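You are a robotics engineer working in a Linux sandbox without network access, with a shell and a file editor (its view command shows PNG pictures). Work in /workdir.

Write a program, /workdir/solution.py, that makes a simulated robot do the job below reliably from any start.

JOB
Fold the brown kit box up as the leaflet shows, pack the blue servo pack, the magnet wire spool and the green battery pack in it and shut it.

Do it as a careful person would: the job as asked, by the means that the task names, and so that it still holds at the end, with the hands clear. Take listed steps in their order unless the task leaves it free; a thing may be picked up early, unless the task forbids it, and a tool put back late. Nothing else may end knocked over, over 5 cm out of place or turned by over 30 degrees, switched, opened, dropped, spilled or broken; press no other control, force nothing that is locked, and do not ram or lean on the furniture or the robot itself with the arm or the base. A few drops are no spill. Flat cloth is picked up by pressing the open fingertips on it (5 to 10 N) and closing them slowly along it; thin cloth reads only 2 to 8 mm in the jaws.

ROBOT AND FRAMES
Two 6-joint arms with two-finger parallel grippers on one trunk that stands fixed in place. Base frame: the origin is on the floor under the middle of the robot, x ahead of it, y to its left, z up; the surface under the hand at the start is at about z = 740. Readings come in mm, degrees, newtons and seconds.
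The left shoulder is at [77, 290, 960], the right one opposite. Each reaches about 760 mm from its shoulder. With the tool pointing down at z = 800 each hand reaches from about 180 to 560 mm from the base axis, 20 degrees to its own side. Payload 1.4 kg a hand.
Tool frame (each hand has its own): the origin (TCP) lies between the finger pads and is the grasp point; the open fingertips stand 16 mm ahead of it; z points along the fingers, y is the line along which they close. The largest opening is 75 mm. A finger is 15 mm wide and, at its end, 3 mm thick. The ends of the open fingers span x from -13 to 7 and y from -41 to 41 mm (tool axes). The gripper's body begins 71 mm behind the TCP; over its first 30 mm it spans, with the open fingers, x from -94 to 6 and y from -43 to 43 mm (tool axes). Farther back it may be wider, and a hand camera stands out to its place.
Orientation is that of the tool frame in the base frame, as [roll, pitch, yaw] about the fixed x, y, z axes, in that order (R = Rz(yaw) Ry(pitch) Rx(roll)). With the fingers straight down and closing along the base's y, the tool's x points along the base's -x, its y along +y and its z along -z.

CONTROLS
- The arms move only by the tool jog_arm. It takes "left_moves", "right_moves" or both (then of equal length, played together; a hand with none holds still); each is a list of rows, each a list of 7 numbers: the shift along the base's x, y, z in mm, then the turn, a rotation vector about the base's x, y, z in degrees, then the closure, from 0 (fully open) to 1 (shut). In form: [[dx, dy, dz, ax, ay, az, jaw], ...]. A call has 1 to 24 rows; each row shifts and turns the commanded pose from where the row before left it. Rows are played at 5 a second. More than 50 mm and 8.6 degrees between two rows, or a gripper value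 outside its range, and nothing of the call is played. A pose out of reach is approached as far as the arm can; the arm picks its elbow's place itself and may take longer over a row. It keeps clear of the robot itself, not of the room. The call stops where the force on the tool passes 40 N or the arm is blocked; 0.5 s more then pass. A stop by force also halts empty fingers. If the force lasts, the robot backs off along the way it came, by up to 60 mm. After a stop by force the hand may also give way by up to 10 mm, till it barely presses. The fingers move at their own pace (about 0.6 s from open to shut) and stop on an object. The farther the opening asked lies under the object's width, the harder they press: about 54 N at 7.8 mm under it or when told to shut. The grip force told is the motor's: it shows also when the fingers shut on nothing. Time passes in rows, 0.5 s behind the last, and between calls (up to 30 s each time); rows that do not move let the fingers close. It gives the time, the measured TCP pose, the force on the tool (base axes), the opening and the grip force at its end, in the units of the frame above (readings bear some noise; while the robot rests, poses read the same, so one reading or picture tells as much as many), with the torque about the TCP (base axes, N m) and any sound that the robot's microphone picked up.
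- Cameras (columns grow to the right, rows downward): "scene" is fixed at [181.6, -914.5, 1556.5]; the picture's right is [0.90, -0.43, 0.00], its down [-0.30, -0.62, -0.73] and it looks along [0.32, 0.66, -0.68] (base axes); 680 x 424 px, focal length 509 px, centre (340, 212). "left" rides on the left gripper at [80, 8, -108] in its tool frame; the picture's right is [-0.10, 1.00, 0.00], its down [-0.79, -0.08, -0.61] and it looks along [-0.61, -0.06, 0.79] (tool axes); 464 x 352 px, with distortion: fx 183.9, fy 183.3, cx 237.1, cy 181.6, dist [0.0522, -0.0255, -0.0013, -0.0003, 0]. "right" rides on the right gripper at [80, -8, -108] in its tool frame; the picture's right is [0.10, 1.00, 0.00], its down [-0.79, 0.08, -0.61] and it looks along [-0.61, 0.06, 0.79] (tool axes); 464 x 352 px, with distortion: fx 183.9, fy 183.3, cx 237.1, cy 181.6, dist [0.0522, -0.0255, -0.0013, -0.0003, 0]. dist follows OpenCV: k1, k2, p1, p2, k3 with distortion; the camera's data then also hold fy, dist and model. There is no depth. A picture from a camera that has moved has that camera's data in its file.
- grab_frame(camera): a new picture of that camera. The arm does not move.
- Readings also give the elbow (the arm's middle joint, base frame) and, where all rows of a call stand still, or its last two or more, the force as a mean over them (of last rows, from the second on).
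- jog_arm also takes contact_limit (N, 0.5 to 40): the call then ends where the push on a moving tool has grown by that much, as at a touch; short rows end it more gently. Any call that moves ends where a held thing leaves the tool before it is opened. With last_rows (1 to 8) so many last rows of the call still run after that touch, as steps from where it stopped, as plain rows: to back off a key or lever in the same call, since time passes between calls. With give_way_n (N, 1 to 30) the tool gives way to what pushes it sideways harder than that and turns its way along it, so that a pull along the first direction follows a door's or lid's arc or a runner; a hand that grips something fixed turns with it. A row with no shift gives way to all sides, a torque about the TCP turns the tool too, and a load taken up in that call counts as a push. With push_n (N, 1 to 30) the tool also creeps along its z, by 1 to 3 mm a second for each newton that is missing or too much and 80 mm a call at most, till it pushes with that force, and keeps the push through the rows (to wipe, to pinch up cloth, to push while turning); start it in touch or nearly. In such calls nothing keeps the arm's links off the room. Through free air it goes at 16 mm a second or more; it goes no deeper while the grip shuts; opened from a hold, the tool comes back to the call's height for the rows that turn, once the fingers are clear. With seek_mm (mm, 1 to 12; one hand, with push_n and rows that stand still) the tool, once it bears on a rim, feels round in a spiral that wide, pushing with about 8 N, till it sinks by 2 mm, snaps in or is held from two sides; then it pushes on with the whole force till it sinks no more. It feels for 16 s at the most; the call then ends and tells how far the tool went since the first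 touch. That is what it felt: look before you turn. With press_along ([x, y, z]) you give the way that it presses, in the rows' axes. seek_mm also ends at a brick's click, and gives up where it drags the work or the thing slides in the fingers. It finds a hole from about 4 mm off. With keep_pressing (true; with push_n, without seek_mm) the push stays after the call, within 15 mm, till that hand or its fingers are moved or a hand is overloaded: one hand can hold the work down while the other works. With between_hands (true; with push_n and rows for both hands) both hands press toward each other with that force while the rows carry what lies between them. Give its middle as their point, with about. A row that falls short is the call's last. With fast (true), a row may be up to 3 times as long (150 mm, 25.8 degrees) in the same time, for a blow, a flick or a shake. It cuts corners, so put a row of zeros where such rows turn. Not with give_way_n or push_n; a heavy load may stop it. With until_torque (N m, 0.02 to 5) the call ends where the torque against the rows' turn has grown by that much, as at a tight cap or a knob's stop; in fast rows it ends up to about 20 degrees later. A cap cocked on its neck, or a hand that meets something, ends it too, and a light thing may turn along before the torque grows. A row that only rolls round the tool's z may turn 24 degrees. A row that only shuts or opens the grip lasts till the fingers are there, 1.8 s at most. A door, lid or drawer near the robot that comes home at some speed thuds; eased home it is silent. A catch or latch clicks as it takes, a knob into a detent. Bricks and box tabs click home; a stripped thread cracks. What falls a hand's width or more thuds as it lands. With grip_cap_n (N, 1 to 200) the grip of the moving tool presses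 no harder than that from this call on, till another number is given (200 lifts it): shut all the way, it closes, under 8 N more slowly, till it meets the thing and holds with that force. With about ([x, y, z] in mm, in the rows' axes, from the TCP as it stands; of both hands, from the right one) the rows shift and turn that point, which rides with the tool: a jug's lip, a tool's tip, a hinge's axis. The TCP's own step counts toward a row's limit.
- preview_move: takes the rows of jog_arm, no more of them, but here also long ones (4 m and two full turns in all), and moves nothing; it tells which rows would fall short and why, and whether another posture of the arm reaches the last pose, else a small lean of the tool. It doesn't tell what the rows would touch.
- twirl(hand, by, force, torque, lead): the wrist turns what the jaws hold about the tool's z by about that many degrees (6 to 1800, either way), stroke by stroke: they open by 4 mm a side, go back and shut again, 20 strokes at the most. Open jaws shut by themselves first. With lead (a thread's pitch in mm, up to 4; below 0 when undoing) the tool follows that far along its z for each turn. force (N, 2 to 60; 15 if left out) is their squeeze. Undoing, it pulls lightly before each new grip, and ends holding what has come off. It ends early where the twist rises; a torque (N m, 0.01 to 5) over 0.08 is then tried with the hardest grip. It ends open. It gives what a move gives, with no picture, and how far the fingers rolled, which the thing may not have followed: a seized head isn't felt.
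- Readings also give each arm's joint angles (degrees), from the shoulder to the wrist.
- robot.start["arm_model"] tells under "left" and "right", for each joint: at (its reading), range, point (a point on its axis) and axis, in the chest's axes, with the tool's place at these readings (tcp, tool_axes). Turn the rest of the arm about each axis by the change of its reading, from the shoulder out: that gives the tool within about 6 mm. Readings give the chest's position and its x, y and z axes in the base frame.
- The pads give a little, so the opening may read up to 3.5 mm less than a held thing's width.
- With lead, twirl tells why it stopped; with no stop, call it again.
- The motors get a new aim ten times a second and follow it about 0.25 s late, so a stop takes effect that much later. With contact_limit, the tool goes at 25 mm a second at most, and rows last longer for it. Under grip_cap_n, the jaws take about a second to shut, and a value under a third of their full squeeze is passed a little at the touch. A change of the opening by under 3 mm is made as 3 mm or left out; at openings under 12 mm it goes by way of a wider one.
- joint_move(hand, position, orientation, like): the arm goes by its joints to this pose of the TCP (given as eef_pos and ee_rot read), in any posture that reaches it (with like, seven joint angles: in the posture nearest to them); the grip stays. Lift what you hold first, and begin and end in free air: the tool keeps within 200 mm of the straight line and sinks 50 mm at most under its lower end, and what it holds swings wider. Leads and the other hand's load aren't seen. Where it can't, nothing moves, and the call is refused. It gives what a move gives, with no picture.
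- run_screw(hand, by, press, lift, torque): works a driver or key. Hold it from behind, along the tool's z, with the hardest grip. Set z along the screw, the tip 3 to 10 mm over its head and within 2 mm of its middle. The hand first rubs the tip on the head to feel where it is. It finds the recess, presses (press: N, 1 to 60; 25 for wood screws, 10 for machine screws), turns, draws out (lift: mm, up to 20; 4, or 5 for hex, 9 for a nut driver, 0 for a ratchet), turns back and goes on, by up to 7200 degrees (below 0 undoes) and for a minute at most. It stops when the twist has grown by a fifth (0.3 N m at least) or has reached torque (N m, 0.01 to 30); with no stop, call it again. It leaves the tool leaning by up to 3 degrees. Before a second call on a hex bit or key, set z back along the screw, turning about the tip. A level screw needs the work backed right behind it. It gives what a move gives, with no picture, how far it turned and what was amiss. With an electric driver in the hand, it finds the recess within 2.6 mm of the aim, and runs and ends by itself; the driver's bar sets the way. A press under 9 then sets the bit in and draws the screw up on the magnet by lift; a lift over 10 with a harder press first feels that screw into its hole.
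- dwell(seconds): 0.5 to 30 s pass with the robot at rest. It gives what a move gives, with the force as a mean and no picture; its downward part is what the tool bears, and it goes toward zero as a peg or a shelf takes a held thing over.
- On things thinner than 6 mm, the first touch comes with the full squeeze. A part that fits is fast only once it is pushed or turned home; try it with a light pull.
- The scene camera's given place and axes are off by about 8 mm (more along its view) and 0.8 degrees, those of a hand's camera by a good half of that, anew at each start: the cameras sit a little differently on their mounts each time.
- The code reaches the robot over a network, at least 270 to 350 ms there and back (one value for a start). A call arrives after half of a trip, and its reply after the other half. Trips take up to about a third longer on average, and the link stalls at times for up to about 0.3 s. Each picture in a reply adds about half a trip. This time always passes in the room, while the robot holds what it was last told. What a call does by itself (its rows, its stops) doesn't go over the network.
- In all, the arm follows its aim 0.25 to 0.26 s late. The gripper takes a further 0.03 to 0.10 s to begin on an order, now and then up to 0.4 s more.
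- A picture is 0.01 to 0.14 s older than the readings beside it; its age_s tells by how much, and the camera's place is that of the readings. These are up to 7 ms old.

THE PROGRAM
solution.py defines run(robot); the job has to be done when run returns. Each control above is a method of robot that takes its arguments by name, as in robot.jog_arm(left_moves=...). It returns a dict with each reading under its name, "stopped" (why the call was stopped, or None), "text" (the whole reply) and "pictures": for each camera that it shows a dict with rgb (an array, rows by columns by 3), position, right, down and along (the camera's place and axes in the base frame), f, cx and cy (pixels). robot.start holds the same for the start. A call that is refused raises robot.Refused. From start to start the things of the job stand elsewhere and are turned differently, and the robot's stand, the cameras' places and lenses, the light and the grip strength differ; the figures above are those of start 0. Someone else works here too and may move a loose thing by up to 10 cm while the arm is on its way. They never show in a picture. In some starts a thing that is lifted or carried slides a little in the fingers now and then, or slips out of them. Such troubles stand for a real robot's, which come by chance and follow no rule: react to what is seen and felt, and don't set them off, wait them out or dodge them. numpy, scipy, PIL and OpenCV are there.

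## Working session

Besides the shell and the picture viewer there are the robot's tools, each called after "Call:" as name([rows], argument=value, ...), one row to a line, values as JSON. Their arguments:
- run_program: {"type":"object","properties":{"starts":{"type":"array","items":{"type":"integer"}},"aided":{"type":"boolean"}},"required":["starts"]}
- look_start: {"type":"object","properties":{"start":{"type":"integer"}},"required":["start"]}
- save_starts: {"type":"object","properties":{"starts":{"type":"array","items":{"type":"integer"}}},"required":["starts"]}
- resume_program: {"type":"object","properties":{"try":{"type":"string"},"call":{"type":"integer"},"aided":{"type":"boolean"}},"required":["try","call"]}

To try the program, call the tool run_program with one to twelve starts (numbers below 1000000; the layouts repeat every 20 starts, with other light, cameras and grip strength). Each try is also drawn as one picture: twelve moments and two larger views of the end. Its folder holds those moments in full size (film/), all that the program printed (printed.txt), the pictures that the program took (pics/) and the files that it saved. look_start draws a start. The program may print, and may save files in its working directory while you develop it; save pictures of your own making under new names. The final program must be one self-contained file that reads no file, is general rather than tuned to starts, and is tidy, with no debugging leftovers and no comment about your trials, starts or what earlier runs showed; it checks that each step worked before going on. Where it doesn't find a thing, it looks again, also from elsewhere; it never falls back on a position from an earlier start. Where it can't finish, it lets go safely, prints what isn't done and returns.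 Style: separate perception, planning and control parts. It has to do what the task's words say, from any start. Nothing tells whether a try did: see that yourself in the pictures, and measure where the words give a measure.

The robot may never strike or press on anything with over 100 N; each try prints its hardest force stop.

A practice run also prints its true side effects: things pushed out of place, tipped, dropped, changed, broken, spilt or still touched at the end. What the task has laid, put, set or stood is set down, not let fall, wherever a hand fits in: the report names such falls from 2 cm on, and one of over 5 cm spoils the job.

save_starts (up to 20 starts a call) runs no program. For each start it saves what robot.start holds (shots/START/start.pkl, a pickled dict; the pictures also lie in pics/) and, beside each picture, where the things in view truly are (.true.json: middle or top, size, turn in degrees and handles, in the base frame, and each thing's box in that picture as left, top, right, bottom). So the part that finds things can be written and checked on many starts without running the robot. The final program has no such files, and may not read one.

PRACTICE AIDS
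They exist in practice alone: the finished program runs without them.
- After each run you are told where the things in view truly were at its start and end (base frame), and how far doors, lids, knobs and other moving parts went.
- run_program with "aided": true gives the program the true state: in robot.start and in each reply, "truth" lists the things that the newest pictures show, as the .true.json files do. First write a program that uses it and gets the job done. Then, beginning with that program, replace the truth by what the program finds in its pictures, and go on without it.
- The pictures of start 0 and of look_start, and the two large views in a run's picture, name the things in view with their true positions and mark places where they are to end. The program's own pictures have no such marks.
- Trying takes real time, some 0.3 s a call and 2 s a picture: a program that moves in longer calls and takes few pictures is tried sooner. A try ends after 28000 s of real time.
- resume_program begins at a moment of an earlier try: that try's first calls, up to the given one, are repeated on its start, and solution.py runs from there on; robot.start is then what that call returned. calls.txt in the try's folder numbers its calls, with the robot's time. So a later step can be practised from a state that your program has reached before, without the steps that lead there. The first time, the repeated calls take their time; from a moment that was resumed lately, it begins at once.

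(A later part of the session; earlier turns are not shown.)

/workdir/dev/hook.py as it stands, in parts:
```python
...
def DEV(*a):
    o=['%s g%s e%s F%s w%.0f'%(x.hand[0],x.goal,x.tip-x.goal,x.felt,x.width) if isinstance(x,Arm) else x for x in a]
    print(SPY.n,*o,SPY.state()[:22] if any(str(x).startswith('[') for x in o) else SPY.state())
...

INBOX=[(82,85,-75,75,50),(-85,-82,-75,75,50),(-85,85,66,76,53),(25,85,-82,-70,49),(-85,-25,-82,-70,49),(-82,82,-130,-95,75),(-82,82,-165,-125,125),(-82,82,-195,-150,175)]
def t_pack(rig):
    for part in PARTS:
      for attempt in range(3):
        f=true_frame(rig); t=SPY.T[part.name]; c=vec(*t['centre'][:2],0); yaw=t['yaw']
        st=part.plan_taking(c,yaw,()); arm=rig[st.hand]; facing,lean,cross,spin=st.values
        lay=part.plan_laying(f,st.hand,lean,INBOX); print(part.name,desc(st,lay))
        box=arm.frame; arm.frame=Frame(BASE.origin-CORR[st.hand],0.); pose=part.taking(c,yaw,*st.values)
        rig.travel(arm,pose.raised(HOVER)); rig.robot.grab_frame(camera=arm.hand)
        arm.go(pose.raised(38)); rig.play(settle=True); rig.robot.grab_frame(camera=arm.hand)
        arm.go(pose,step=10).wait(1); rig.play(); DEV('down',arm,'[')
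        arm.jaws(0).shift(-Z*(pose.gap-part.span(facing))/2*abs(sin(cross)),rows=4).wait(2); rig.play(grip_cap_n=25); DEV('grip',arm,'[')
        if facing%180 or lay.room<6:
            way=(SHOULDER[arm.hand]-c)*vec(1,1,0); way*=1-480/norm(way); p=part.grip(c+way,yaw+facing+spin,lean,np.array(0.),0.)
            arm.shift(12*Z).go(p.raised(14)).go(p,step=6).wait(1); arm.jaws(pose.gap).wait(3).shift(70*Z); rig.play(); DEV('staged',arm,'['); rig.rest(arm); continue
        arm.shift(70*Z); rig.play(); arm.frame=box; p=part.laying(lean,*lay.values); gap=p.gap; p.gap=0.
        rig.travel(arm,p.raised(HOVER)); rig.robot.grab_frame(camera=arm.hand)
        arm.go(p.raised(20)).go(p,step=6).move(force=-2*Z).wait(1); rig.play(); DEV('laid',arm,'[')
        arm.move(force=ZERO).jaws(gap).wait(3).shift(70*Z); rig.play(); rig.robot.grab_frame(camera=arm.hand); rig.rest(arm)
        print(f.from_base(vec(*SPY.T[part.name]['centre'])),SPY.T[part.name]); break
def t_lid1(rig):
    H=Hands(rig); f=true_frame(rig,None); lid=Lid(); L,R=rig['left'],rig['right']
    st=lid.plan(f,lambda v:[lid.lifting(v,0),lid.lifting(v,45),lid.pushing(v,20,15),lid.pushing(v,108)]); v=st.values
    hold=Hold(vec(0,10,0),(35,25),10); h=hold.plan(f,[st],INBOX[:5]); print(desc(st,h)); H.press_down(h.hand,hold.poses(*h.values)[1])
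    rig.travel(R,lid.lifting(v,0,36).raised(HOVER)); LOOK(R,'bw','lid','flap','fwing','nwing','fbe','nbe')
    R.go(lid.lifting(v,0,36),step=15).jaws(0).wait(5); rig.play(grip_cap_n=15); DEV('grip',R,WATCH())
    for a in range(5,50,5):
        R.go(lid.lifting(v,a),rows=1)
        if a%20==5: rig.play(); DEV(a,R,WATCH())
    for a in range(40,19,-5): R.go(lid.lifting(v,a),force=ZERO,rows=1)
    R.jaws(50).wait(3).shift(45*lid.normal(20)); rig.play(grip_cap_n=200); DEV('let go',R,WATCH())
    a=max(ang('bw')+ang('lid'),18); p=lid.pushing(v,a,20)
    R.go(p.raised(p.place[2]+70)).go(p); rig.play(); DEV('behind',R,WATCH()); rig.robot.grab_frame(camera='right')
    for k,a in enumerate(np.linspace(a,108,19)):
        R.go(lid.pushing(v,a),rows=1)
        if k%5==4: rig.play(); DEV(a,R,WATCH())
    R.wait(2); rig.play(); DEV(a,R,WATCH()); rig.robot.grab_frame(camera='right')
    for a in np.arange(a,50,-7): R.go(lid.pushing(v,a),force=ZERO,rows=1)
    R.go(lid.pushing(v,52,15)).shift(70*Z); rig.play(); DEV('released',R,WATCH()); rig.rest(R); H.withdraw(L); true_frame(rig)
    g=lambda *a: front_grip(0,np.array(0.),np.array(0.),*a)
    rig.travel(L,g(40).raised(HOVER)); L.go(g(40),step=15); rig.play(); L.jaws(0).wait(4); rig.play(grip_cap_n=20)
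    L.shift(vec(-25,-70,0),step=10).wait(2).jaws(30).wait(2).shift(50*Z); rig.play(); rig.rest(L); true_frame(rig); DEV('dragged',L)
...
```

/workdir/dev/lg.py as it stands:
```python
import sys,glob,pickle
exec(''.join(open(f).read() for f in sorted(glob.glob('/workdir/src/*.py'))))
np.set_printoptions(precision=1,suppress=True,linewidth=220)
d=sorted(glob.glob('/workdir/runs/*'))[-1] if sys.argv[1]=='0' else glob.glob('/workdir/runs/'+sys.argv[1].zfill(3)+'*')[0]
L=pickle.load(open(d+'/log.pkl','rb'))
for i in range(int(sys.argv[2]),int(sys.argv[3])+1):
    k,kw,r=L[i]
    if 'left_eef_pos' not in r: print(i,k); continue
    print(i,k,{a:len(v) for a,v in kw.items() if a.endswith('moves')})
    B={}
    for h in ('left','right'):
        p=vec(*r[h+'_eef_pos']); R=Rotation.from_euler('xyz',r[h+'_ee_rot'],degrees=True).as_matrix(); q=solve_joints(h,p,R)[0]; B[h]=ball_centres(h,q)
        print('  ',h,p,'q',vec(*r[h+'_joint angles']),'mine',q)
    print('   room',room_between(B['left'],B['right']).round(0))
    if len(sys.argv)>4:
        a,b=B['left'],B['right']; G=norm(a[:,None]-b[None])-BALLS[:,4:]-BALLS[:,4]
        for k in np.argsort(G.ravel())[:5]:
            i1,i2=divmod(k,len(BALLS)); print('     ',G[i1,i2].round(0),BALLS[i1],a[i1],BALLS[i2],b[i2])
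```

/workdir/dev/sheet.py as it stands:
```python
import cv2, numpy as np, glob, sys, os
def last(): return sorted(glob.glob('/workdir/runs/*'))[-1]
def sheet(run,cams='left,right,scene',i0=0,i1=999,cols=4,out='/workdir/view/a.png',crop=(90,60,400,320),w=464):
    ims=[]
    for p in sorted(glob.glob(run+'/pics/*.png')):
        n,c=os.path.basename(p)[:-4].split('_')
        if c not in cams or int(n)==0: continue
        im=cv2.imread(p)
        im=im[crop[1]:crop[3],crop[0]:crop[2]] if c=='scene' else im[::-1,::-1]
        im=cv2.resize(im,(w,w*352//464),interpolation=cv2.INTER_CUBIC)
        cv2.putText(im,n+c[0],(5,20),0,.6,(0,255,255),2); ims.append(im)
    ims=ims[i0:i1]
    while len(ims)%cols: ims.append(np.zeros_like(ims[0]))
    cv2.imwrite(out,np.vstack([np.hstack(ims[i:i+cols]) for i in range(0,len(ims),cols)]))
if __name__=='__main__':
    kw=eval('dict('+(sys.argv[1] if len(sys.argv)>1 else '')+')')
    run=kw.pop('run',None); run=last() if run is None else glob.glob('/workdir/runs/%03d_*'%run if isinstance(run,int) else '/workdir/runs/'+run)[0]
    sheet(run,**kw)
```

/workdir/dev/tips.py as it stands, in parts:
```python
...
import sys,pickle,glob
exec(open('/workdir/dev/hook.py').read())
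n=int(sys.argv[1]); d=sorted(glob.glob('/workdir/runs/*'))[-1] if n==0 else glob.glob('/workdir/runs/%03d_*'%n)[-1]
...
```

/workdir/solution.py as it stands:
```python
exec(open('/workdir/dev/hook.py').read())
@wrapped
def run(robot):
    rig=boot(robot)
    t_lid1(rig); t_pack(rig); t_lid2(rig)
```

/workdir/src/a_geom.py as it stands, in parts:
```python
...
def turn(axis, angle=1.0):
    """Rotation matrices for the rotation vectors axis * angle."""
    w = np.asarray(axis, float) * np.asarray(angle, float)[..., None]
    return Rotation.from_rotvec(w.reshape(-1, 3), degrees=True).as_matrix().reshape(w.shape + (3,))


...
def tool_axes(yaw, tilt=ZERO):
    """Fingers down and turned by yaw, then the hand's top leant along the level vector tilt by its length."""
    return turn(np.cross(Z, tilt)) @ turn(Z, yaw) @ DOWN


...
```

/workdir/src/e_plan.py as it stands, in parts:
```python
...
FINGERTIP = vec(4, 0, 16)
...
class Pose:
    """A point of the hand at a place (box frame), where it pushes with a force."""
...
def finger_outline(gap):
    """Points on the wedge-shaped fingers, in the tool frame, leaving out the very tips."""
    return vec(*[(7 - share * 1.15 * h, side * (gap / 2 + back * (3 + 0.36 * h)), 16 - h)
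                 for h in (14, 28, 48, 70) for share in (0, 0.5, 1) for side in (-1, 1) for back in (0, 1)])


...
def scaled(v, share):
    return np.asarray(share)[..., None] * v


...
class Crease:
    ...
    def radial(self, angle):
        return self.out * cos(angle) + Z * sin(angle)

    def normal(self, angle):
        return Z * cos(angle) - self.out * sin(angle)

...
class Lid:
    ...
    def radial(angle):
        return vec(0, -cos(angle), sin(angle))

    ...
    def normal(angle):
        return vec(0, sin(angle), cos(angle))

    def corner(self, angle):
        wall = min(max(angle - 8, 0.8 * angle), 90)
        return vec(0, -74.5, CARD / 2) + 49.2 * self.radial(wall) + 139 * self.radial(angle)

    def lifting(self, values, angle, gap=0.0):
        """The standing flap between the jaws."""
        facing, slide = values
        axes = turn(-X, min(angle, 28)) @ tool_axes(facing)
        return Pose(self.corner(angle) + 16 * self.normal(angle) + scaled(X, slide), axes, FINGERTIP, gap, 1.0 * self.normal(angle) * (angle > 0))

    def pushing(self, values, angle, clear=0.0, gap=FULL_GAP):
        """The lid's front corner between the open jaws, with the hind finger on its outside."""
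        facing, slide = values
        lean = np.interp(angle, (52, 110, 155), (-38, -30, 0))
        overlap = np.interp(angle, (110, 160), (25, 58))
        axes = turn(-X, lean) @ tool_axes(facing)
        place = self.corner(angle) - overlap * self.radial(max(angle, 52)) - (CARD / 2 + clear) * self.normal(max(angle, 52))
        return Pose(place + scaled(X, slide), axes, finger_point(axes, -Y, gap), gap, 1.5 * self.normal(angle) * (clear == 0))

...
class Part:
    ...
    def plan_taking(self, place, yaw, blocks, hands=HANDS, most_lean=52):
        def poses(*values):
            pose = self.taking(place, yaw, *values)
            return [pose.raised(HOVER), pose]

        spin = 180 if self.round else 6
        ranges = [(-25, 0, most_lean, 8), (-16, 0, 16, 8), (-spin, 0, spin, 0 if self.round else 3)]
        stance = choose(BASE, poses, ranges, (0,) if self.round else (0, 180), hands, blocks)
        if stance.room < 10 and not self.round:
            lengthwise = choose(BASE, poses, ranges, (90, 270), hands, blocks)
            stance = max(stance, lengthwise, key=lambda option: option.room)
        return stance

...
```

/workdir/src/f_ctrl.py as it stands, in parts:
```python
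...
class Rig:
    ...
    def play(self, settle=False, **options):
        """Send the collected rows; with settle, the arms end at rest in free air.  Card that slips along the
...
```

```bash
cd /workdir; ./o
```

```text
r [  0. -27.] room10 | l [ 0.  -0.5 -5.6  8.  18.3 20.2] room18
10 grip r g[ -27.  -262.7   17.4] e[-5.4 -0.1  1.5] F[-1.2 -0.1  4.8] w2 [?,-0,90,?,71,81,?] B(376,62,756)-3/10 fla
11 5 r g[ -27.  -260.7   32.8] e[-2.6 -0.4  2.4] F[ 0.3 -0.5 -1.3] w3 [?,2,90,?,71,81,?] B(376,62,758)-3/11 fla
12 25 r g[ -27.  -239.9   91.4] e[-4.8 -3.   3.2] F[-2.9 -3.3 -1. ] w3 [?,11,90,?,71,81,?] B(374,67,760)-6/13 fla
13 45 r g[ -27.  -200.8  140.6] e[-2.9 -5.5  3.3] F[-3.8 -4.1 -1. ] w3 [18,28,73,?,71,81,?] B(372,71,762)-9/14 fla
14 let go r g[ -27.  -231.5  119.8] e[4.7 0.2 1.6] F[-1.4 -0.6 -1.1] w50 [1,?,91,?,?,81,78] B(373,72,765)-10/17 fs
15 behind r g[ -27.  -242.1   56.4] e[-8.3 -4.9 -2.2] F[-0.  -1.4  2.3] w75 [1,7,97,?,71,81,?] B(373,72,765)-10/17 fl
17 46.86666666666666 r g[ -27.  -193.5  113.1] e[3.9 0.9 3.7] F[-0.5 -0.7 -2.5] w75 [3,?,?,?,71,81,78] B(373,72,765)-10/17 fs
18 68.69999999999999 r g[ -27.  -141.2  150. ] e[1.4 6.3 4.4] F[-4.2 -2.1 -0.8] w75 [3,?,?,?,71,81,78] B(373,72,765)-10/17 fs
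19 90.53333333333333 r g[-27.  -81.2 164.1] e[1.4 5.  4.5] F[-4.3 -3.4 -1.4] w75 [3,?,?,?,71,81,78] B(373,72,765)-10/17 fs
20 108.0 r g[-27.  -40.6 159.4] e[0.  3.3 0.7] F[-4.3 -4.3 -0.5] w75 [3,9,?,?,?,81,78] B(373,72,765)-10/17 fs
22 released r g[ -27.  -193.   185.3] e[ 4.4 -1.2 -0.2] F[-1.   0.6 -1.8] w75 [3,?,?,?,71,81,78] B(373,71,765)-10/17 fs
31 dragged l g[-112.2  325.6  184. ] e[-3.5  3.7  1.3] F[2.9 1.3 0.5] w75 B(339,10,742)-11/0 flap=91 fwing=79 lid=7 nwing=71 nfe=90 wt=82 fw=90
green battery pack r [180.    7.9   0.4   0.1] room25 | r [ 0.  -0.4] room20
37 down r g[ 528.7 -127.1    4.2] e[1.5 2.  0.9] F[0.8 1.7 1.8] w56 [ B(339,10,742)-11/0 fbe
38 grip r g[ 528.7 -127.1    4.1] e[1.7 1.6 0.2] F[-1.6 -1.   3.7] w32 [ B(339,10,742)-11/0 fbe
42 laid r g[40.  -2.5  6.7] e[-1.6  1.4  2.2] F[-1.1  0.2  5.5] w32 [ B(339,10,741)-11/0 fs=
[36.9 -1.  14. ] {'name': 'green battery pack', 'centre': [375.0, 2.0, 754.0], 'size': [60.0, 32.0, 22.0], 'yaw': -102.0, 'tilt': 0, 'foot_top_z': [743.0, 765.0]}
blue servo pack l [ 0.  -7.3 11.7  1. ] room24 | l [ 0.  -0.3] room13
51 down l g[598.2 103.   10.9] e[ 0.2 -2.5  3.7] F[-0.2 -1.1  0.8] w68 [ B(339,10,741)-11/0 fla
52 grip l g[598.2 103.    8.4] e[ 1.2 -3.   2.8] F[ 3.1 -1.5  4. ] w46 [ B(339,10,741)-11/0 fla
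56 laid l g[-35.1 -30.    6.7] e[-1.8  2.2 10.5] F[-1.4  1.   8. ] w46 [ B(339,10,741)-11/0 nbe
[-22.3 -26.7  15. ] {'name': 'blue servo pack', 'centre': [312.0, -12.0, 755.0], 'size': [66.0, 44.0, 24.0], 'yaw': -12.0, 'tilt': 0, 'foot_top_z': [743.0, 767.0]}
magnet wire spool r [ 0.  32.1 -0.2 18. ] room24 | r [  0.  -36.2] room21
65 down r g[598.8 -18.4   4.1] e[0.4 1.1 1. ] F[0.1 0.  1.8] w72 [ B(339,10,741)-11/0 fs=
66 grip r g[598.8 -18.4   4.1] e[ 0.4  1.  -1.2] F[-7.  -3.1  2.1] w47 [ B(339,10,741)-11/0 fs=
70 laid r g[-21.4  28.8   6.7] e[-0.   0.5  0.3] F[-1.2  0.1  9.4] w47 [ B(339,10,741)-11/0 iw=
[-21.8  28.4  14. ] {'name': 'magnet wire spool', 'centre': [323.0, 42.0, 754.0], 'size': [48.0, 48.0, 23.0], 'yaw': 25.0, 'tilt': 0, 'foot_top_z': [743.0, 766.0]}
r [ 0. -0.] room46
76 70.0 r g[  -0.  -137.9  151.5] e[3.2 7.2 1.3] F[-4.  -2.2 -1.2] w75 [2,7,91,79,71,80,78] B(339,10,741)-11/0 fbe
77 90.0 r g[ -0.  -82.7 164.1] e[ 1.   7.1 -0.5] F[-3.2 -3.2 -1. ] w75 [2,7,?,?,?,80,78] B(339,10,741)-11/0 fbe
78 110.0 r g[ -0.  -36.8 158.1] e[ 1.4  6.9 -3.2] F[-3.3 -3.7 -0.9] w75 [2,7,?,?,?,80,78] B(339,10,741)-11/0 wt=
79 130.0 r g[ -0.  -10.7 128.6] e[ 2.4  6.9 -5.3] F[-3.3 -4.5 -1.3] w75 [2,7,?,?,?,80,78] B(339,10,741)-11/0 wt=
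80 145.0 r g[ -0.   -0.8 103.8] e[ 1.3  6.1 -7.2] F[-2.7 -4.7 -1.2] w75 [2,7,?,?,?,80,78] B(339,10,741)-11/0 wt=
81 155.0 r g[-0.   1.3 87.4] e[ 2.2  6.7 -8.1] F[-3.1 -5.5 -0.1] w75 [2,7,?,?,?,80,78] B(339,10,741)-11/0 wt=
82 161.0 r g[-0.   1.6 78.2] e[ 0.5  2.9 -8.5] F[0.1 0.  1.8] w75 [2,7,?,?,?,80,78] B(339,10,741)-11/0 wt=
84 flap in r g[-0.   1.6 78.2] e[ -1.2   2.3 -11.9] F[ 3.2  5.4 -0.4] w57 [2,7,?,?,?,80,78] B(339,10,741)-11/0 wt=
86 164 r g[-0.   3.  74.2] e[-0.   2.7 -9.9] F[-3.1 -5.  -0.5] w60 [2,7,?,?,?,80,78] B(339,10,741)-11/0 wt=
87 167 r g[-0.   4.1 70.1] e[ 1.4  6.  -6.4] F[-2.9 -3.8  0.8] w60 [2,7,?,?,?,80,78] B(339,10,741)-11/0 wt=
88 170 r g[-0.   5.  65.9] e[ 1.4  5.2 -5.3] F[-0.3 -1.3  1.2] w60 [2,7,?,?,?,80,78] B(339,10,741)-11/0 wt=
89 175 r g[-0.   6.1 59. ] e[ 0.5 -0.7 -8.1] F[1.1 0.1 1.7] w75 [2,7,?,?,?,80,78] B(339,10,741)-11/0 wt=
90 180 r g[-0.   6.5 51.9] e[ 0.2 -0.7 -8.1] F[ 0.1 -0.9  2.1] w75 [2,7,?,?,?,80,78] B(339,10,741)-11/0 wt=
91 pressed r g[-0.   6.5 51.9] e[ -1.   -4.3 -31.1] F[-0.   0.1  1.8] w75 [2,7,?,?,?,80,78] B(339,10,741)-11/0 iw=
93 off r g[ -0.    6.5 121.9] e[ 3.6  2.6 -7.3] F[-0.1 -0.6 -2.1] w75 [2,7,?,?,?,80,78] B(339,9,741)-11/0 wt=8
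97 end [?,7,91,79,71,?,?] B(339,9,741)-11/0 flap
end None
```

```bash
cd /workdir; python dev/lg.py 50 1 11 | cut -c1-260; python dev/sheet.py "run=50,cams='left,right,scene',cols=3,w=560,i0=0,i1=6"
```

```text
1 joint_move {}
   left [281.8 343.5 923.6] q [ -9.2   2.1   0.  115.6  63.5  90.2  -9.1] mine [  9.2   2.1 115.7  63.4  -0.2   9.1]
   right [ 339.5 -282.2  990.5] q [  9.   -0.8   0.  102.6  65.4 100.2   4.5] mine [  9.   -0.7 102.6  65.3  10.3   4.5]
   room 442.0
2 jog_arm {'left_moves': 3}
   left [290.6 344.7 922. ] q [ -9.3   3.3   0.  114.6  62.5  90.   -9.2] mine [  9.2   3.3 114.6  62.5  -0.1   9.2]
   right [ 339.4 -282.3  990.4] q [  8.9  -0.8   0.  102.6  65.4 100.2   4.5] mine [  9.   -0.8 102.6  65.3  10.2   4.5]
   room 443.0
3 joint_move {}
   left [290.7 344.7 922.1] q [ -9.3   3.3   0.  114.6  62.5  90.   -9.2] mine [  9.2   3.3 114.5  62.5  -0.1   9.2]
   right [ 337.9 -282.   990.6] q [  9.   -0.7   0.  102.5  65.8 100.1   4.6] mine [  9.   -0.7 102.5  65.8  10.1   4.6]
   room 443.0
4 jog_arm {'right_moves': 6}
   left [291.  344.8 922.2] q [ -9.3   3.3   0.  114.5  62.5  90.   -9.2] mine [  9.3   3.4 114.4  62.6   0.    9.3]
   right [ 289.7 -345.7  922.6] q [ -9.7   3.2   0.  114.6  62.7  89.8  -9.4] mine [ -9.6   3.3 114.5  62.8  -0.2  -9.4]
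   room 464.0
5 grab_frame
6 jog_arm {'left_moves': 12}
   left [379.2  65.1 827.9] q [23.7 52.5  0.  71.4 67.  65.3 26. ] mine [-23.7  52.6  71.3  67.   24.7 -26. ]
   right [ 289.6 -345.6  922.3] q [ -9.7   3.2   0.  114.6  62.7  89.7  -9.5] mine [ -9.7   3.3 114.6  62.7  -0.3  -9.6]
   room 316.0
7 jog_arm {'left_moves': 7}
   left [389.2  63.7 773.8] q [23.2 58.   0.  73.6 57.  65.2 26. ] mine [-23.2  58.   73.5  57.   24.9 -25.9]
   right [ 289.6 -345.6  922.2] q [ -9.7   3.2   0.  114.6  62.7  89.7  -9.5] mine [ -9.7   3.3 114.6  62.7  -0.3  -9.6]
   room 333.0
8 jog_arm {'right_moves': 8}
   left [389.4  63.7 773.7] q [23.2 58.   0.  73.5 57.  65.2 25.9] mine [-23.2  58.   73.5  57.   24.8 -25.8]
   right [ 334.2 -196.3  831. ] q [ 17.4  22.1   0.  113.6  44.2  89.3  20. ] mine [ 17.4  22.1 113.6  44.2  -0.7  20. ]
   room 166.0
9 grab_frame
10 jog_arm {'right_moves': 9}
   left [385.8  64.8 775.8] q [23.3 58.   0.  73.4 58.2 65.2 25.8] mine [-23.3  58.   73.3  58.3  24.8 -25.9]
   right [ 334.2 -200.1  777.8] q [ 16.7  29.9   0.  116.7  34.2  89.3  19.6] mine [ 16.7  29.9 116.8  34.1  -0.7  19.5]
   room 161.0
11 jog_arm {'right_moves': 1}
   left [387.1  64.8 774.7] q [23.3 58.   0.  73.4 57.8 65.4 25.8] mine [-23.3  58.   73.5  57.7  24.6 -25.8]
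   right [ 337.1 -197.1  794.1] q [ 19.4  29.2   0.  113.1  40.1  93.9  21.8] mine [ 19.4  29.3 113.   40.1   3.9  21.8]
   room 154.0
```

View /workdir/view/a.png

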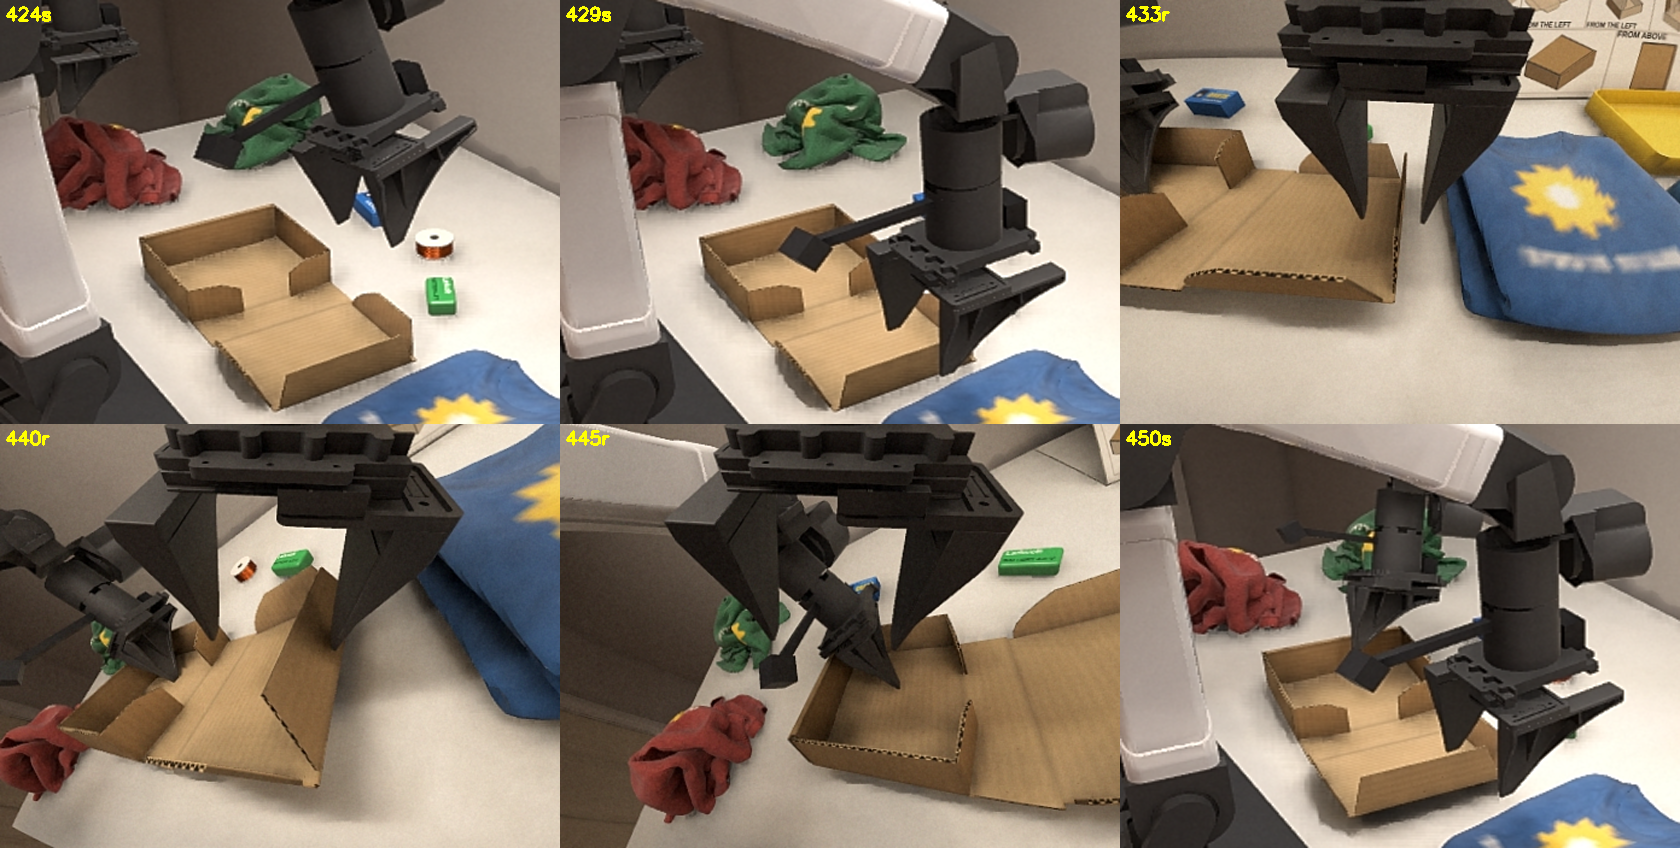

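```bash
cd /workdir; python - <<'E'
s=open('dev/hook.py').read()
s=s.replace("INBOX=[(82,85,-75,75,50),(-85,-82,-75,75,50),(-85,85,66,76,53),(25,85,-82,-70,49),(-85,-25,-82,-70,49),","INBOX=[(82,115,-75,75,50),(-115,-82,-75,75,50),(-115,115,66,100,53),(25,115,-100,-70,49),(-115,-25,-100,-70,49),")
s=s.replace("(-82,82,-195,-150,175)]","(-82,82,-195,-150,175)]")
open('dev/hook.py','w').write(s)
p='src/e_plan.py'; s=open(p).read()
s=s.replace("for h in (14, 28, 48, 70) for share","for h in (14, 28, 42, 56, 70, 85) for share"); open(p,'w').write(s)
E
python dev/dry.py; grep -E "room|ABORT" /tmp/dry/out.txt; tail -1 /tmp/dry/out.txt
```

```text
53 lines

r [  0.  -29.6] room13 | l [ 0.  19.5  6.  -2.5 -7.7 19.9] room15
green battery pack r [180.   18.5   1.    0.1] room27 | r [ 0.  -0.3] room-22
green battery pack r [180.   18.5   1.    0.1] room27 | r [ 0.  -0.3] room-22
green battery pack r [180.   18.5   1.    0.1] room27 | r [ 0.  -0.3] room-22
blue servo pack l [ 0.  -7.3 11.7  1. ] room24 | l [ 0. -0.] room11
magnet wire spool r [ 0.  32.1 -0.2 18. ] room24 | r [  0.  -30.4] room17
r [  0. -35.] room20
end 0.0
```

Call:
resume_program(try="049_start15", call=360, aided=true)

```text
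start 15: the program ran to its end; ended at 965 s after 98 calls; force stops 0; side effects: blue servo pack was let fall 5 cm into its place; picture: runs/051_start15/film.png
truly, at the start (base frame, mm): brown kit box middle [370.0, 62.0, 741.0], turned -179.0 degrees; blue servo pack middle [599.0, 108.0, 752.0], turned 80.0 degrees; brown kit box inside top [370.0, 60.0, 743.0], turned -179.0 degrees; magnet wire spool middle [598.0, -19.0, 751.0], turned 16.0 degrees; green battery pack middle [564.0, -115.0, 751.0], turned -117.0 degrees; brown kit box right lid wing middle [276.0, -137.0, 741.0], turned to 0.0 degrees (shut 90.0, open 0.0); brown kit box right front ear middle [259.0, 160.0, 741.0], turned to -0.0 degrees (shut 90.0, open 0.0); brown kit box front wall middle [368.0, 161.0, 741.0], turned to -0.0 degrees (shut 90.0, open 0.0); brown kit box lid middle [374.0, -132.0, 741.0], turned to 0.0 degrees (shut 90.0, open 0.0); brown kit box wall top middle [367.0, 189.0, 741.0], turned to -0.0 degrees (shut 90.0, open 0.0); brown kit box right side middle [261.0, 59.0, 741.0], turned to -0.0 degrees (shut 90.0, open 0.0); brown kit box right back ear middle [264.0, -39.0, 741.0], turned to 0.0 degrees (shut 90.0, open 0.0); brown kit box inner wall middle [367.0, 216.0, 741.0], turned to 0.0 degrees (shut 90.0, open 0.0); brown kit box back wall middle [372.0, -38.0, 741.0], turned to -0.0 degrees (shut 90.0, open 0.0); brown kit box lid flap middle [376.0, -221.0, 741.0], turned to 0.0 degrees (shut 90.0, open 0.0); brown kit box left lid wing middle [472.0, -133.0, 741.0], turned to 0.0 degrees (shut 90.0, open 0.0)
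truly, at the end (base frame, mm): brown kit box middle [344.0, -7.0, 741.0], turned 177.0 degrees; blue servo pack middle [547.0, 68.0, 752.0], turned 68.0 degrees; brown kit box inside top [344.0, -9.0, 743.0], turned 177.0 degrees; magnet wire spool middle [326.0, 20.0, 754.0], turned 38.0 degrees; green battery pack middle [380.0, -10.0, 754.0], turned -93.0 degrees; brown kit box lid flap middle [331.0, -261.0, 795.0], turned to 91.1 degrees (shut 90.0, open 0.0); red t-shirt middle [345.0, 402.0, 775.0], its own corners (two of the hem, then the upper outer ends) [[300.0, 396.0, 743.0], [340.0, 389.0, 741.0], [391.0, 329.0, 741.0], [325.0, 503.0, 741.0]], the middle of its top edge [399.0, 416.0, 747.0], 20% lying open; folded blue t-shirt middle [396.0, -362.0, 771.0], turned -90.0 degrees; folded blue t-shirt middle [400.0, -340.0, 750.0], turned -91.0 degrees; brown kit box right lid wing middle [249.0, -193.0, 778.0], turned to 70.9 degrees (shut 90.0, open 0.0); brown kit box lid middle [334.0, -198.0, 760.0], turned to 9.7 degrees (shut 90.0, open 0.0); brown kit box left lid wing middle [418.0, -201.0, 778.0], turned to 78.6 degrees (shut 90.0, open 0.0); blue tray middle [329.0, -570.0, 757.0], turned -90.0 degrees; brown kit box back wall middle [339.0, -106.0, 743.0], turned to 3.3 degrees (shut 90.0, open 0.0); brown kit box right back ear middle [283.0, -81.0, 767.0], turned to 78.1 degrees (shut 90.0, open 0.0); brown kit box wall top middle [347.0, 64.0, 791.0], turned to 82.1 degrees (shut 90.0, open 0.0)
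truly, parts that move: brown kit box right lid wing turns from 90 (shut) to 0 (open) degrees: 0 at the start, 0 to 71 on the way, 70.9 at the end; brown kit box right front ear turns from 90 (shut) to 0 (open) degrees: -0 at the start, -0 to 89.6 on the way, 89.6 at the end; brown kit box front wall turns from 90 (shut) to 0 (open) degrees: -0 at the start, -0 to 89.6 on the way, 89.5 at the end; brown kit box lid turns from 90 (shut) to 0 (open) degrees: 0 at the start, -0.1 to 31.6 on the way, 9.7 at the end; brown kit box wall top turns from 90 (shut) to 0 (open) degrees: -0 at the start, -0 to 82.1 on the way, 82.1 at the end; brown kit box right side turns from 90 (shut) to 0 (open) degrees: -0 at the start, -0 to 88.8 on the way, 88.8 at the end; brown kit box right back ear turns from 90 (shut) to 0 (open) degrees: 0 at the start, 0 to 78.2 on the way, 78.1 at the end; brown kit box inner wall turns from 90 (shut) to 0 (open) degrees: 0 at the start, 0 to 98.5 on the way, 96.9 at the end
```

```bash
cd /workdir; ./o | cut -c1-170
```

```text
r [  0. -27.] room10 | l [ 0.  -3.4  6.   6.1 -2.3 18.9] room14
10 grip r g[ -27.  -262.7   17.4] e[-2.   0.6 -0.9] F[-0.5 -0.8  3.9] w3 [0,-0,90,?,71,81,78] B(373,62,741)-3/0 flap
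11 5 r g[ -27.  -260.7   32.8] e[-1.2  1.3  1.1] F[ 0.3 -0.3 -2.4] w3 [3,2,88,?,71,81,78] B(373,62,741)-3/0 flap
12 25 r g[ -27.  -239.9   91.4] e[-1.5  0.4  2.1] F[-3.5 -2.8  0.2] w3 [15,12,87,?,71,81,78] B(373,62,741)-3/0 flap
13 45 r g[ -27.  -200.8  140.6] e[-1.4 -0.9  1.3] F[-4.3 -4.  -0.8] w3 [19,32,67,?,71,81,78] B(373,62,741)-3/0 flap
14 let go r g[ -27.  -231.5  119.8] e[4.  1.7 1.3] F[ 0.2 -1.4 -1.6] w50 [1,8,87,?,71,81,78] B(373,61,741)-3/0 iw=9
15 behind r g[ -27.  -255.8   23.7] e[-8.7 -3.9 -2.1] F[ 0.1 -0.2  1.8] w75 [0,4,97,?,71,81,78] B(373,61,741)-3/0 flap
17 38.0 r g[ -27.  -212.1   91.3] e[4.5 2.3 4.3] F[ 0.3  0.1 -2.6] w75 [4,10,92,?,71,81,78] B(373,61,741)-3/0 iw=9
18 63.0 r g[ -27.  -155.7  142.6] e[2.4 7.5 6.1] F[-1.9 -0.4 -1.6] w75 [4,10,91,?,71,81,78] B(373,61,741)-3/0 iw=9
19 88.0 r g[-27.  -88.4 163.7] e[-0.8  5.9  4. ] F[-4.8 -2.9 -2.2] w75 [4,10,?,79,71,81,78] B(373,61,741)-3/0 iw=9
20 108.0 r g[-27.  -40.6 159.4] e[-0.9  4.6  1. ] F[-3.9 -3.5 -1.5] w75 [4,10,?,79,71,81,78] B(373,61,741)-3/0 iw=9
22 released r g[ -27.  -193.   185.3] e[ 4.4 -1.3 -0.1] F[-0.5  0.7 -1.7] w75 [4,10,91,?,71,81,78] B(373,61,741)-3/0 iw=9
31 dragged l g[-72.6 352.7 184. ] e[-1.1  3.4 -0.4] F[3.4 0.8 1. ] w74 B(345,-5,742)-3/0 flap=91 nwing=71 lid=10 fwing=79 bw=3 nbe=78 wt=82
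green battery pack r [180.    7.9   0.4   0.1] room25 | r [ 0.  -0.5] room19
37 down r g[ 528.7 -127.1    4.2] e[0.5 2.1 1. ] F[-0.3  0.2  2.1] w56 [ B(345,-5,742)-3/0 fwin
38 grip r g[ 528.7 -127.1    4.1] e[0.4 2.2 0.2] F[-2.9 -0.9  4.7] w32 [ B(345,-5,742)-3/0 fwin
42 laid r g[40.  -2.5  6.7] e[-1.7  0.9  2.2] F[-0.7  0.5  5.8] w32 [ B(345,-5,741)-3/0 fs=8
[36.1 -1.1 14. ] {'name': 'green battery pack', 'centre': [381.0, -8.0, 754.0], 'size': [60.0, 32.0, 22.0], 'yaw': -94.0, 'tilt': 0, 'foot_top_z': [743.0, 765.0]}
blue servo pack l [ 0.  -7.3 11.7  1. ] room24 | l [ 0. -0.] room11
51 down l g[598.2 103.   10.9] e[ 0.1 -2.1  3.1] F[-0.5 -0.1  1.9] w68 [ B(345,-5,741)-3/0 flap
52 grip l g[598.2 103.    8.4] e[ 0.3 -2.4  1.4] F[-6.1  1.   2.7] w46 [ B(345,-5,741)-3/0 flap
54 NOTE [('stopped in row 6 (left hand)', 'the held thing left the tool; the commanded pose is now the measured one')]
57 laid l g[-35.1 -30.    6.7] e[ 1.5  2.8 -1.7] F[-0.1 -0.3  2.9] w0 [ B(345,-5,741)-3/0 nbe=
[197.9  83.5  12. ] {'name': 'blue servo pack', 'centre': [547.0, 68.0, 752.0], 'size': [66.0, 44.0, 24.0], 'yaw': 68.0, 'tilt': 0, 'foot_top_z': [740.0, 764.0]}
magnet wire spool r [ 0.  32.1 -0.2 18. ] room24 | r [  0.  -30.4] room17
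66 down r g[598.8 -18.4   4.1] e[4.4 2.1 7.6] F[0.7 1.  1.3] w72 [ B(344,-7,741)-3/0 fs=8
67 grip r g[598.8 -18.4   4.1] e[4.7 2.1 7.4] F[-2.  -0.8  4.2] w47 [ B(344,-7,741)-3/0 fs=8
71 laid r g[-21.5  28.9   6.7] e[5.  3.5 8.2] F[-0.6 -1.7 10.1] w47 [ B(344,-7,741)-3/0 iw=9
[-19.4  27.   14. ] {'name': 'magnet wire spool', 'centre': [326.0, 21.0, 754.0], 'size': [48.0, 48.0, 23.0], 'yaw': 38.0, 'tilt': 0, 'foot_top_z': [743.0, 766.0]}
r [ 0. -0.] room47
77 70.0 r g[  -0.  -137.9  151.5] e[1.5 5.6 4.1] F[ 0.  -0.5 -1.6] w75 [3,10,91,79,71,80,78] B(344,-7,741)-3/0 fbe=
78 90.0 r g[ -0.  -82.7 164.1] e[1.9 6.5 4.7] F[-3.9 -2.  -1. ] w75 [3,?,?,79,?,80,78] B(344,-7,741)-3/0 fbe=
79 110.0 r g[ -0.  -36.8 158.1] e[1.5 4.6 2.2] F[-3.5 -2.9 -1.1] w75 [3,?,?,79,?,80,78] B(344,-7,741)-3/0 wt=8
80 130.0 r g[ -0.  -10.7 128.6] e[2.3 6.  2.2] F[-4.8 -4.2 -1.2] w75 [3,10,?,?,?,80,78] B(344,-7,741)-3/0 wt=8
81 145.0 r g[ -0.   -0.8 103.8] e[3.4 4.6 2. ] F[-3.8 -5.4 -0.5] w75 [3,10,?,?,?,80,78] B(344,-7,741)-3/0 wt=8
82 155.0 r g[-0.   1.3 87.4] e[4.3 4.6 0.3] F[-4.8 -5.1 -0.5] w75 [3,10,?,?,?,80,78] B(344,-7,741)-3/0 wt=8
83 161.0 r g[-0.   1.6 78.2] e[5.6 4.4 2.3] F[0.7 0.1 1.6] w75 [3,10,?,?,?,80,78] B(344,-7,741)-3/0 wt=8
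85 flap in r g[-0.   1.6 78.2] e[ 2.9  1.8 -7.1] F[ 5.5  3.9 -0.5] w58 [3,10,?,?,?,80,78] B(344,-7,741)-3/0 wt=8
87 164 r g[-0.   3.  74.2] e[ 4.3  2.5 -4.1] F[-1.3 -2.1 -0.8] w58 [3,10,?,?,?,80,78] B(344,-7,741)-3/0 wt=8
88 167 r g[-0.   4.1 70.1] e[ 4.6  3.7 -0.3] F[-1.5 -2.8  1.5] w58 [3,10,?,?,?,80,78] B(344,-7,741)-3/0 wt=8
89 170 r g[-0.   5.  65.9] e[5.5 3.8 2.7] F[0.3 0.  2. ] w58 [3,10,?,?,?,80,78] B(344,-7,741)-3/0 wt=8
90 175 r g[-0.   6.1 59. ] e[5.2 1.1 0.4] F[ 0.6 -0.4  1.6] w75 [3,10,?,?,?,80,78] B(344,-7,741)-3/0 wt=8
91 180 r g[-0.   6.5 51.9] e[6.  1.5 2.6] F[0.3 0.7 1.4] w75 [3,10,?,?,?,80,78] B(344,-7,741)-3/0 wt=8
92 pressed r g[-0.   6.5 51.9] e[  3.2  -2.3 -21. ] F[ 0.2 -0.5  0.8] w75 [3,10,?,?,?,80,78] B(344,-7,741)-3/0 wt=8
94 off r g[ -0.    6.5 121.9] e[ 5.9  0.2 -2. ] F[ 0.5 -1.3 -2.3] w75 [3,10,?,?,?,80,78] B(344,-7,741)-3/0 wt=8
98 end [3,10,91,79,71,?,78] B(344,-7,741)-3/0 flap
end None
```

```bash
cd /workdir; python - <<'E'
p='src/e_plan.py'; s=open(p).read()
old=s[s.index("        axes = turn(-X, min(angle, 28))"):s.index("    def pushing(")]
new='''        lean = min(angle, 33)
        force = (1.0 * self.normal(angle) + 3.0 * self.radial(angle)) * (angle > 0)
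        return Pose(self.corner(angle) + 16 * self.normal(lean) + scaled(X, slide), turn(-X, lean) @ tool_axes(facing), FINGERTIP, gap, force)

'''
s=s.replace(old,new).replace("(-16, 0, 16, 8), (-spin","(-7, 0, 7, 8), (-spin"); open(p,'w').write(s)
s=open('dev/hook.py').read()
s=s.replace("for a in range(5,50,5):","for a in range(5,65,5):").replace("if a%20==5:","if a%20==0:").replace("for a in range(40,19,-5): R.go","for a in range(54,23,-6): R.go").replace("45*lid.normal(20)","45*lid.normal(24)").replace("lid.lifting(v,45)","lid.lifting(v,60)")
s=s.replace("rig.play(grip_cap_n=25); DEV('grip',arm,'[')","rig.play(grip_cap_n=40); DEV('grip',arm,'[')")
open('dev/hook.py','w').write(s)
E
python dev/dry.py; grep -E "room|ABORT" /tmp/dry/out.txt; tail -1 /tmp/dry/out.txt
```

```text
60 lines

r [  0. -35.] room-26 | l [ 0.  -3.9  7.8  6.7 -3.1 20.1] room12
green battery pack r [180.   18.    0.7  -0.1] room24 | r [ 0.  -0.3] room-20
green battery pack r [180.   18.    0.7  -0.1] room24 | r [ 0.  -0.3] room-20
green battery pack r [180.   18.    0.7  -0.1] room24 | r [ 0.  -0.3] room-20
blue servo pack l [  0. -22.   7.   6.] room17 | l [ 0. -5.] room-7
blue servo pack l [  0. -22.   7.   6.] room17 | l [ 0. -5.] room-7
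blue servo pack l [  0. -22.   7.   6.] room17 | l [ 0. -5.] room-7
magnet wire spool r [ 0.  32.1 -0.4  6.1] room25 | r [  0.  -30.4] room17
r [  0. -35.] room20
end 0.0
```

```bash
cd /workdir; sed -i 's/lean = min(angle, 33)/lean = min(angle, 24)/' src/e_plan.py; sed -i 's/for a in range(5,65,5):/for a in range(4,56,4):/; s/if a%20==0:/if a%16==4:/; s/for a in range(54,23,-6): R.go/for a in range(46,19,-6): R.go/; s/lid.lifting(v,60)/lid.lifting(v,52)/' dev/hook.py; python dev/dry.py; grep -E "room|ABORT" /tmp/dry/out.txt | head -1; tail -1 /tmp/dry/out.txt
```

```text
61 lines

r [  0.  -29.7] room5 | l [ 0.  19.5  6.  -2.5 -7.7 19.9] room15
end 0.0
```

Call:
resume_program(try="049_start15", call=360, aided=true)

```text
start 15: the program ran to its end; ended at 989 s after 108 calls; force stops 0; side effects: kit wire was dropped, not set down; magnet wire spool was let fall 6 cm into its place; picture: runs/052_start15/film.png
truly, at the start (base frame, mm): brown kit box middle [370.0, 62.0, 741.0], turned -179.0 degrees; blue servo pack middle [599.0, 108.0, 752.0], turned 80.0 degrees; brown kit box inside top [370.0, 60.0, 743.0], turned -179.0 degrees; magnet wire spool middle [598.0, -19.0, 751.0], turned 16.0 degrees; green battery pack middle [564.0, -115.0, 751.0], turned -117.0 degrees; brown kit box right lid wing middle [276.0, -137.0, 741.0], turned to 0.0 degrees (shut 90.0, open 0.0); brown kit box right front ear middle [259.0, 160.0, 741.0], turned to -0.0 degrees (shut 90.0, open 0.0); brown kit box front wall middle [368.0, 161.0, 741.0], turned to -0.0 degrees (shut 90.0, open 0.0); brown kit box lid middle [374.0, -132.0, 741.0], turned to 0.0 degrees (shut 90.0, open 0.0); brown kit box wall top middle [367.0, 189.0, 741.0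], turned to -0.0 degrees (shut 90.0, open 0.0); brown kit box right side middle [261.0, 59.0, 741.0], turned to -0.0 degrees (shut 90.0, open 0.0); brown kit box right back ear middle [264.0, -39.0, 741.0], turned to 0.0 degrees (shut 90.0, open 0.0); brown kit box inner wall middle [367.0, 216.0, 741.0], turned to 0.0 degrees (shut 90.0, open 0.0); brown kit box back wall middle [372.0, -38.0, 741.0], turned to -0.0 degrees (shut 90.0, open 0.0); brown kit box lid flap middle [376.0, -221.0, 741.0], turned to 0.0 degrees (shut 90.0, open 0.0); brown kit box left lid wing middle [472.0, -133.0, 741.0], turned to 0.0 degrees (shut 90.0, open 0.0)
truly, at the end (base frame, mm): brown kit box middle [343.0, -6.0, 741.0], turned 176.0 degrees; blue servo pack middle [308.0, -34.0, 755.0], turned 175.0 degrees; brown kit box inside top [343.0, -8.0, 743.0], turned 176.0 degrees; magnet wire spool middle [604.0, -18.0, 751.0], turned 2.0 degrees; green battery pack middle [381.0, -10.0, 754.0], turned -95.0 degrees; brown kit box lid flap middle [327.0, -246.0, 823.0], turned to 91.3 degrees (shut 90.0, open 0.0); red t-shirt middle [345.0, 402.0, 775.0], its own corners (two of the hem, then the upper outer ends) [[300.0, 396.0, 743.0], [340.0, 389.0, 741.0], [391.0, 329.0, 741.0], [325.0, 503.0, 741.0]], the middle of its top edge [399.0, 416.0, 747.0], 20% lying open; folded blue t-shirt middle [398.0, -350.0, 771.0], turned -89.0 degrees; folded blue t-shirt middle [400.0, -338.0, 750.0], turned -91.0 degrees; brown kit box right lid wing middle [246.0, -182.0, 792.0], turned to 70.9 degrees (shut 90.0, open 0.0); brown kit box lid middle [331.0, -192.0, 775.0], turned to 21.9 degrees (shut 90.0, open 0.0); brown kit box left lid wing middle [414.0, -193.0, 793.0], turned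 to 78.6 degrees (shut 90.0, open 0.0); blue tray middle [329.0, -570.0, 757.0], turned -90.0 degrees; brown kit box back wall middle [336.0, -105.0, 743.0], turned to 3.7 degrees (shut 90.0, open 0.0); brown kit box right back ear middle [280.0, -79.0, 767.0], turned to 78.6 degrees (shut 90.0, open 0.0); brown kit box wall top middle [348.0, 65.0, 791.0], turned to 82.1 degrees (shut 90.0, open 0.0)
truly, parts that move: brown kit box right lid wing turns from 90 (shut) to 0 (open) degrees: 0 at the start, 0 to 71 on the way, 70.9 at the end; brown kit box right front ear turns from 90 (shut) to 0 (open) degrees: -0 at the start, -0 to 89.6 on the way, 89.6 at the end; brown kit box front wall turns from 90 (shut) to 0 (open) degrees: -0 at the start, -0 to 89.6 on the way, 89.5 at the end; brown kit box lid turns from 90 (shut) to 0 (open) degrees: 0 at the start, -0.1 to 61.7 on the way, 21.9 at the end; brown kit box wall top turns from 90 (shut) to 0 (open) degrees: -0 at the start, -0 to 82.1 on the way, 82.1 at the end; brown kit box right side turns from 90 (shut) to 0 (open) degrees: -0 at the start, -0 to 88.8 on the way, 88.8 at the end; brown kit box right back ear turns from 90 (shut) to 0 (open) degrees: 0 at the start, 0 to 79.3 on the way, 78.6 at the end; brown kit box inner wall turns from 90 (shut) to 0 (open) degrees: 0 at the start, 0 to 98.5 on the way, 97 at the end
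```

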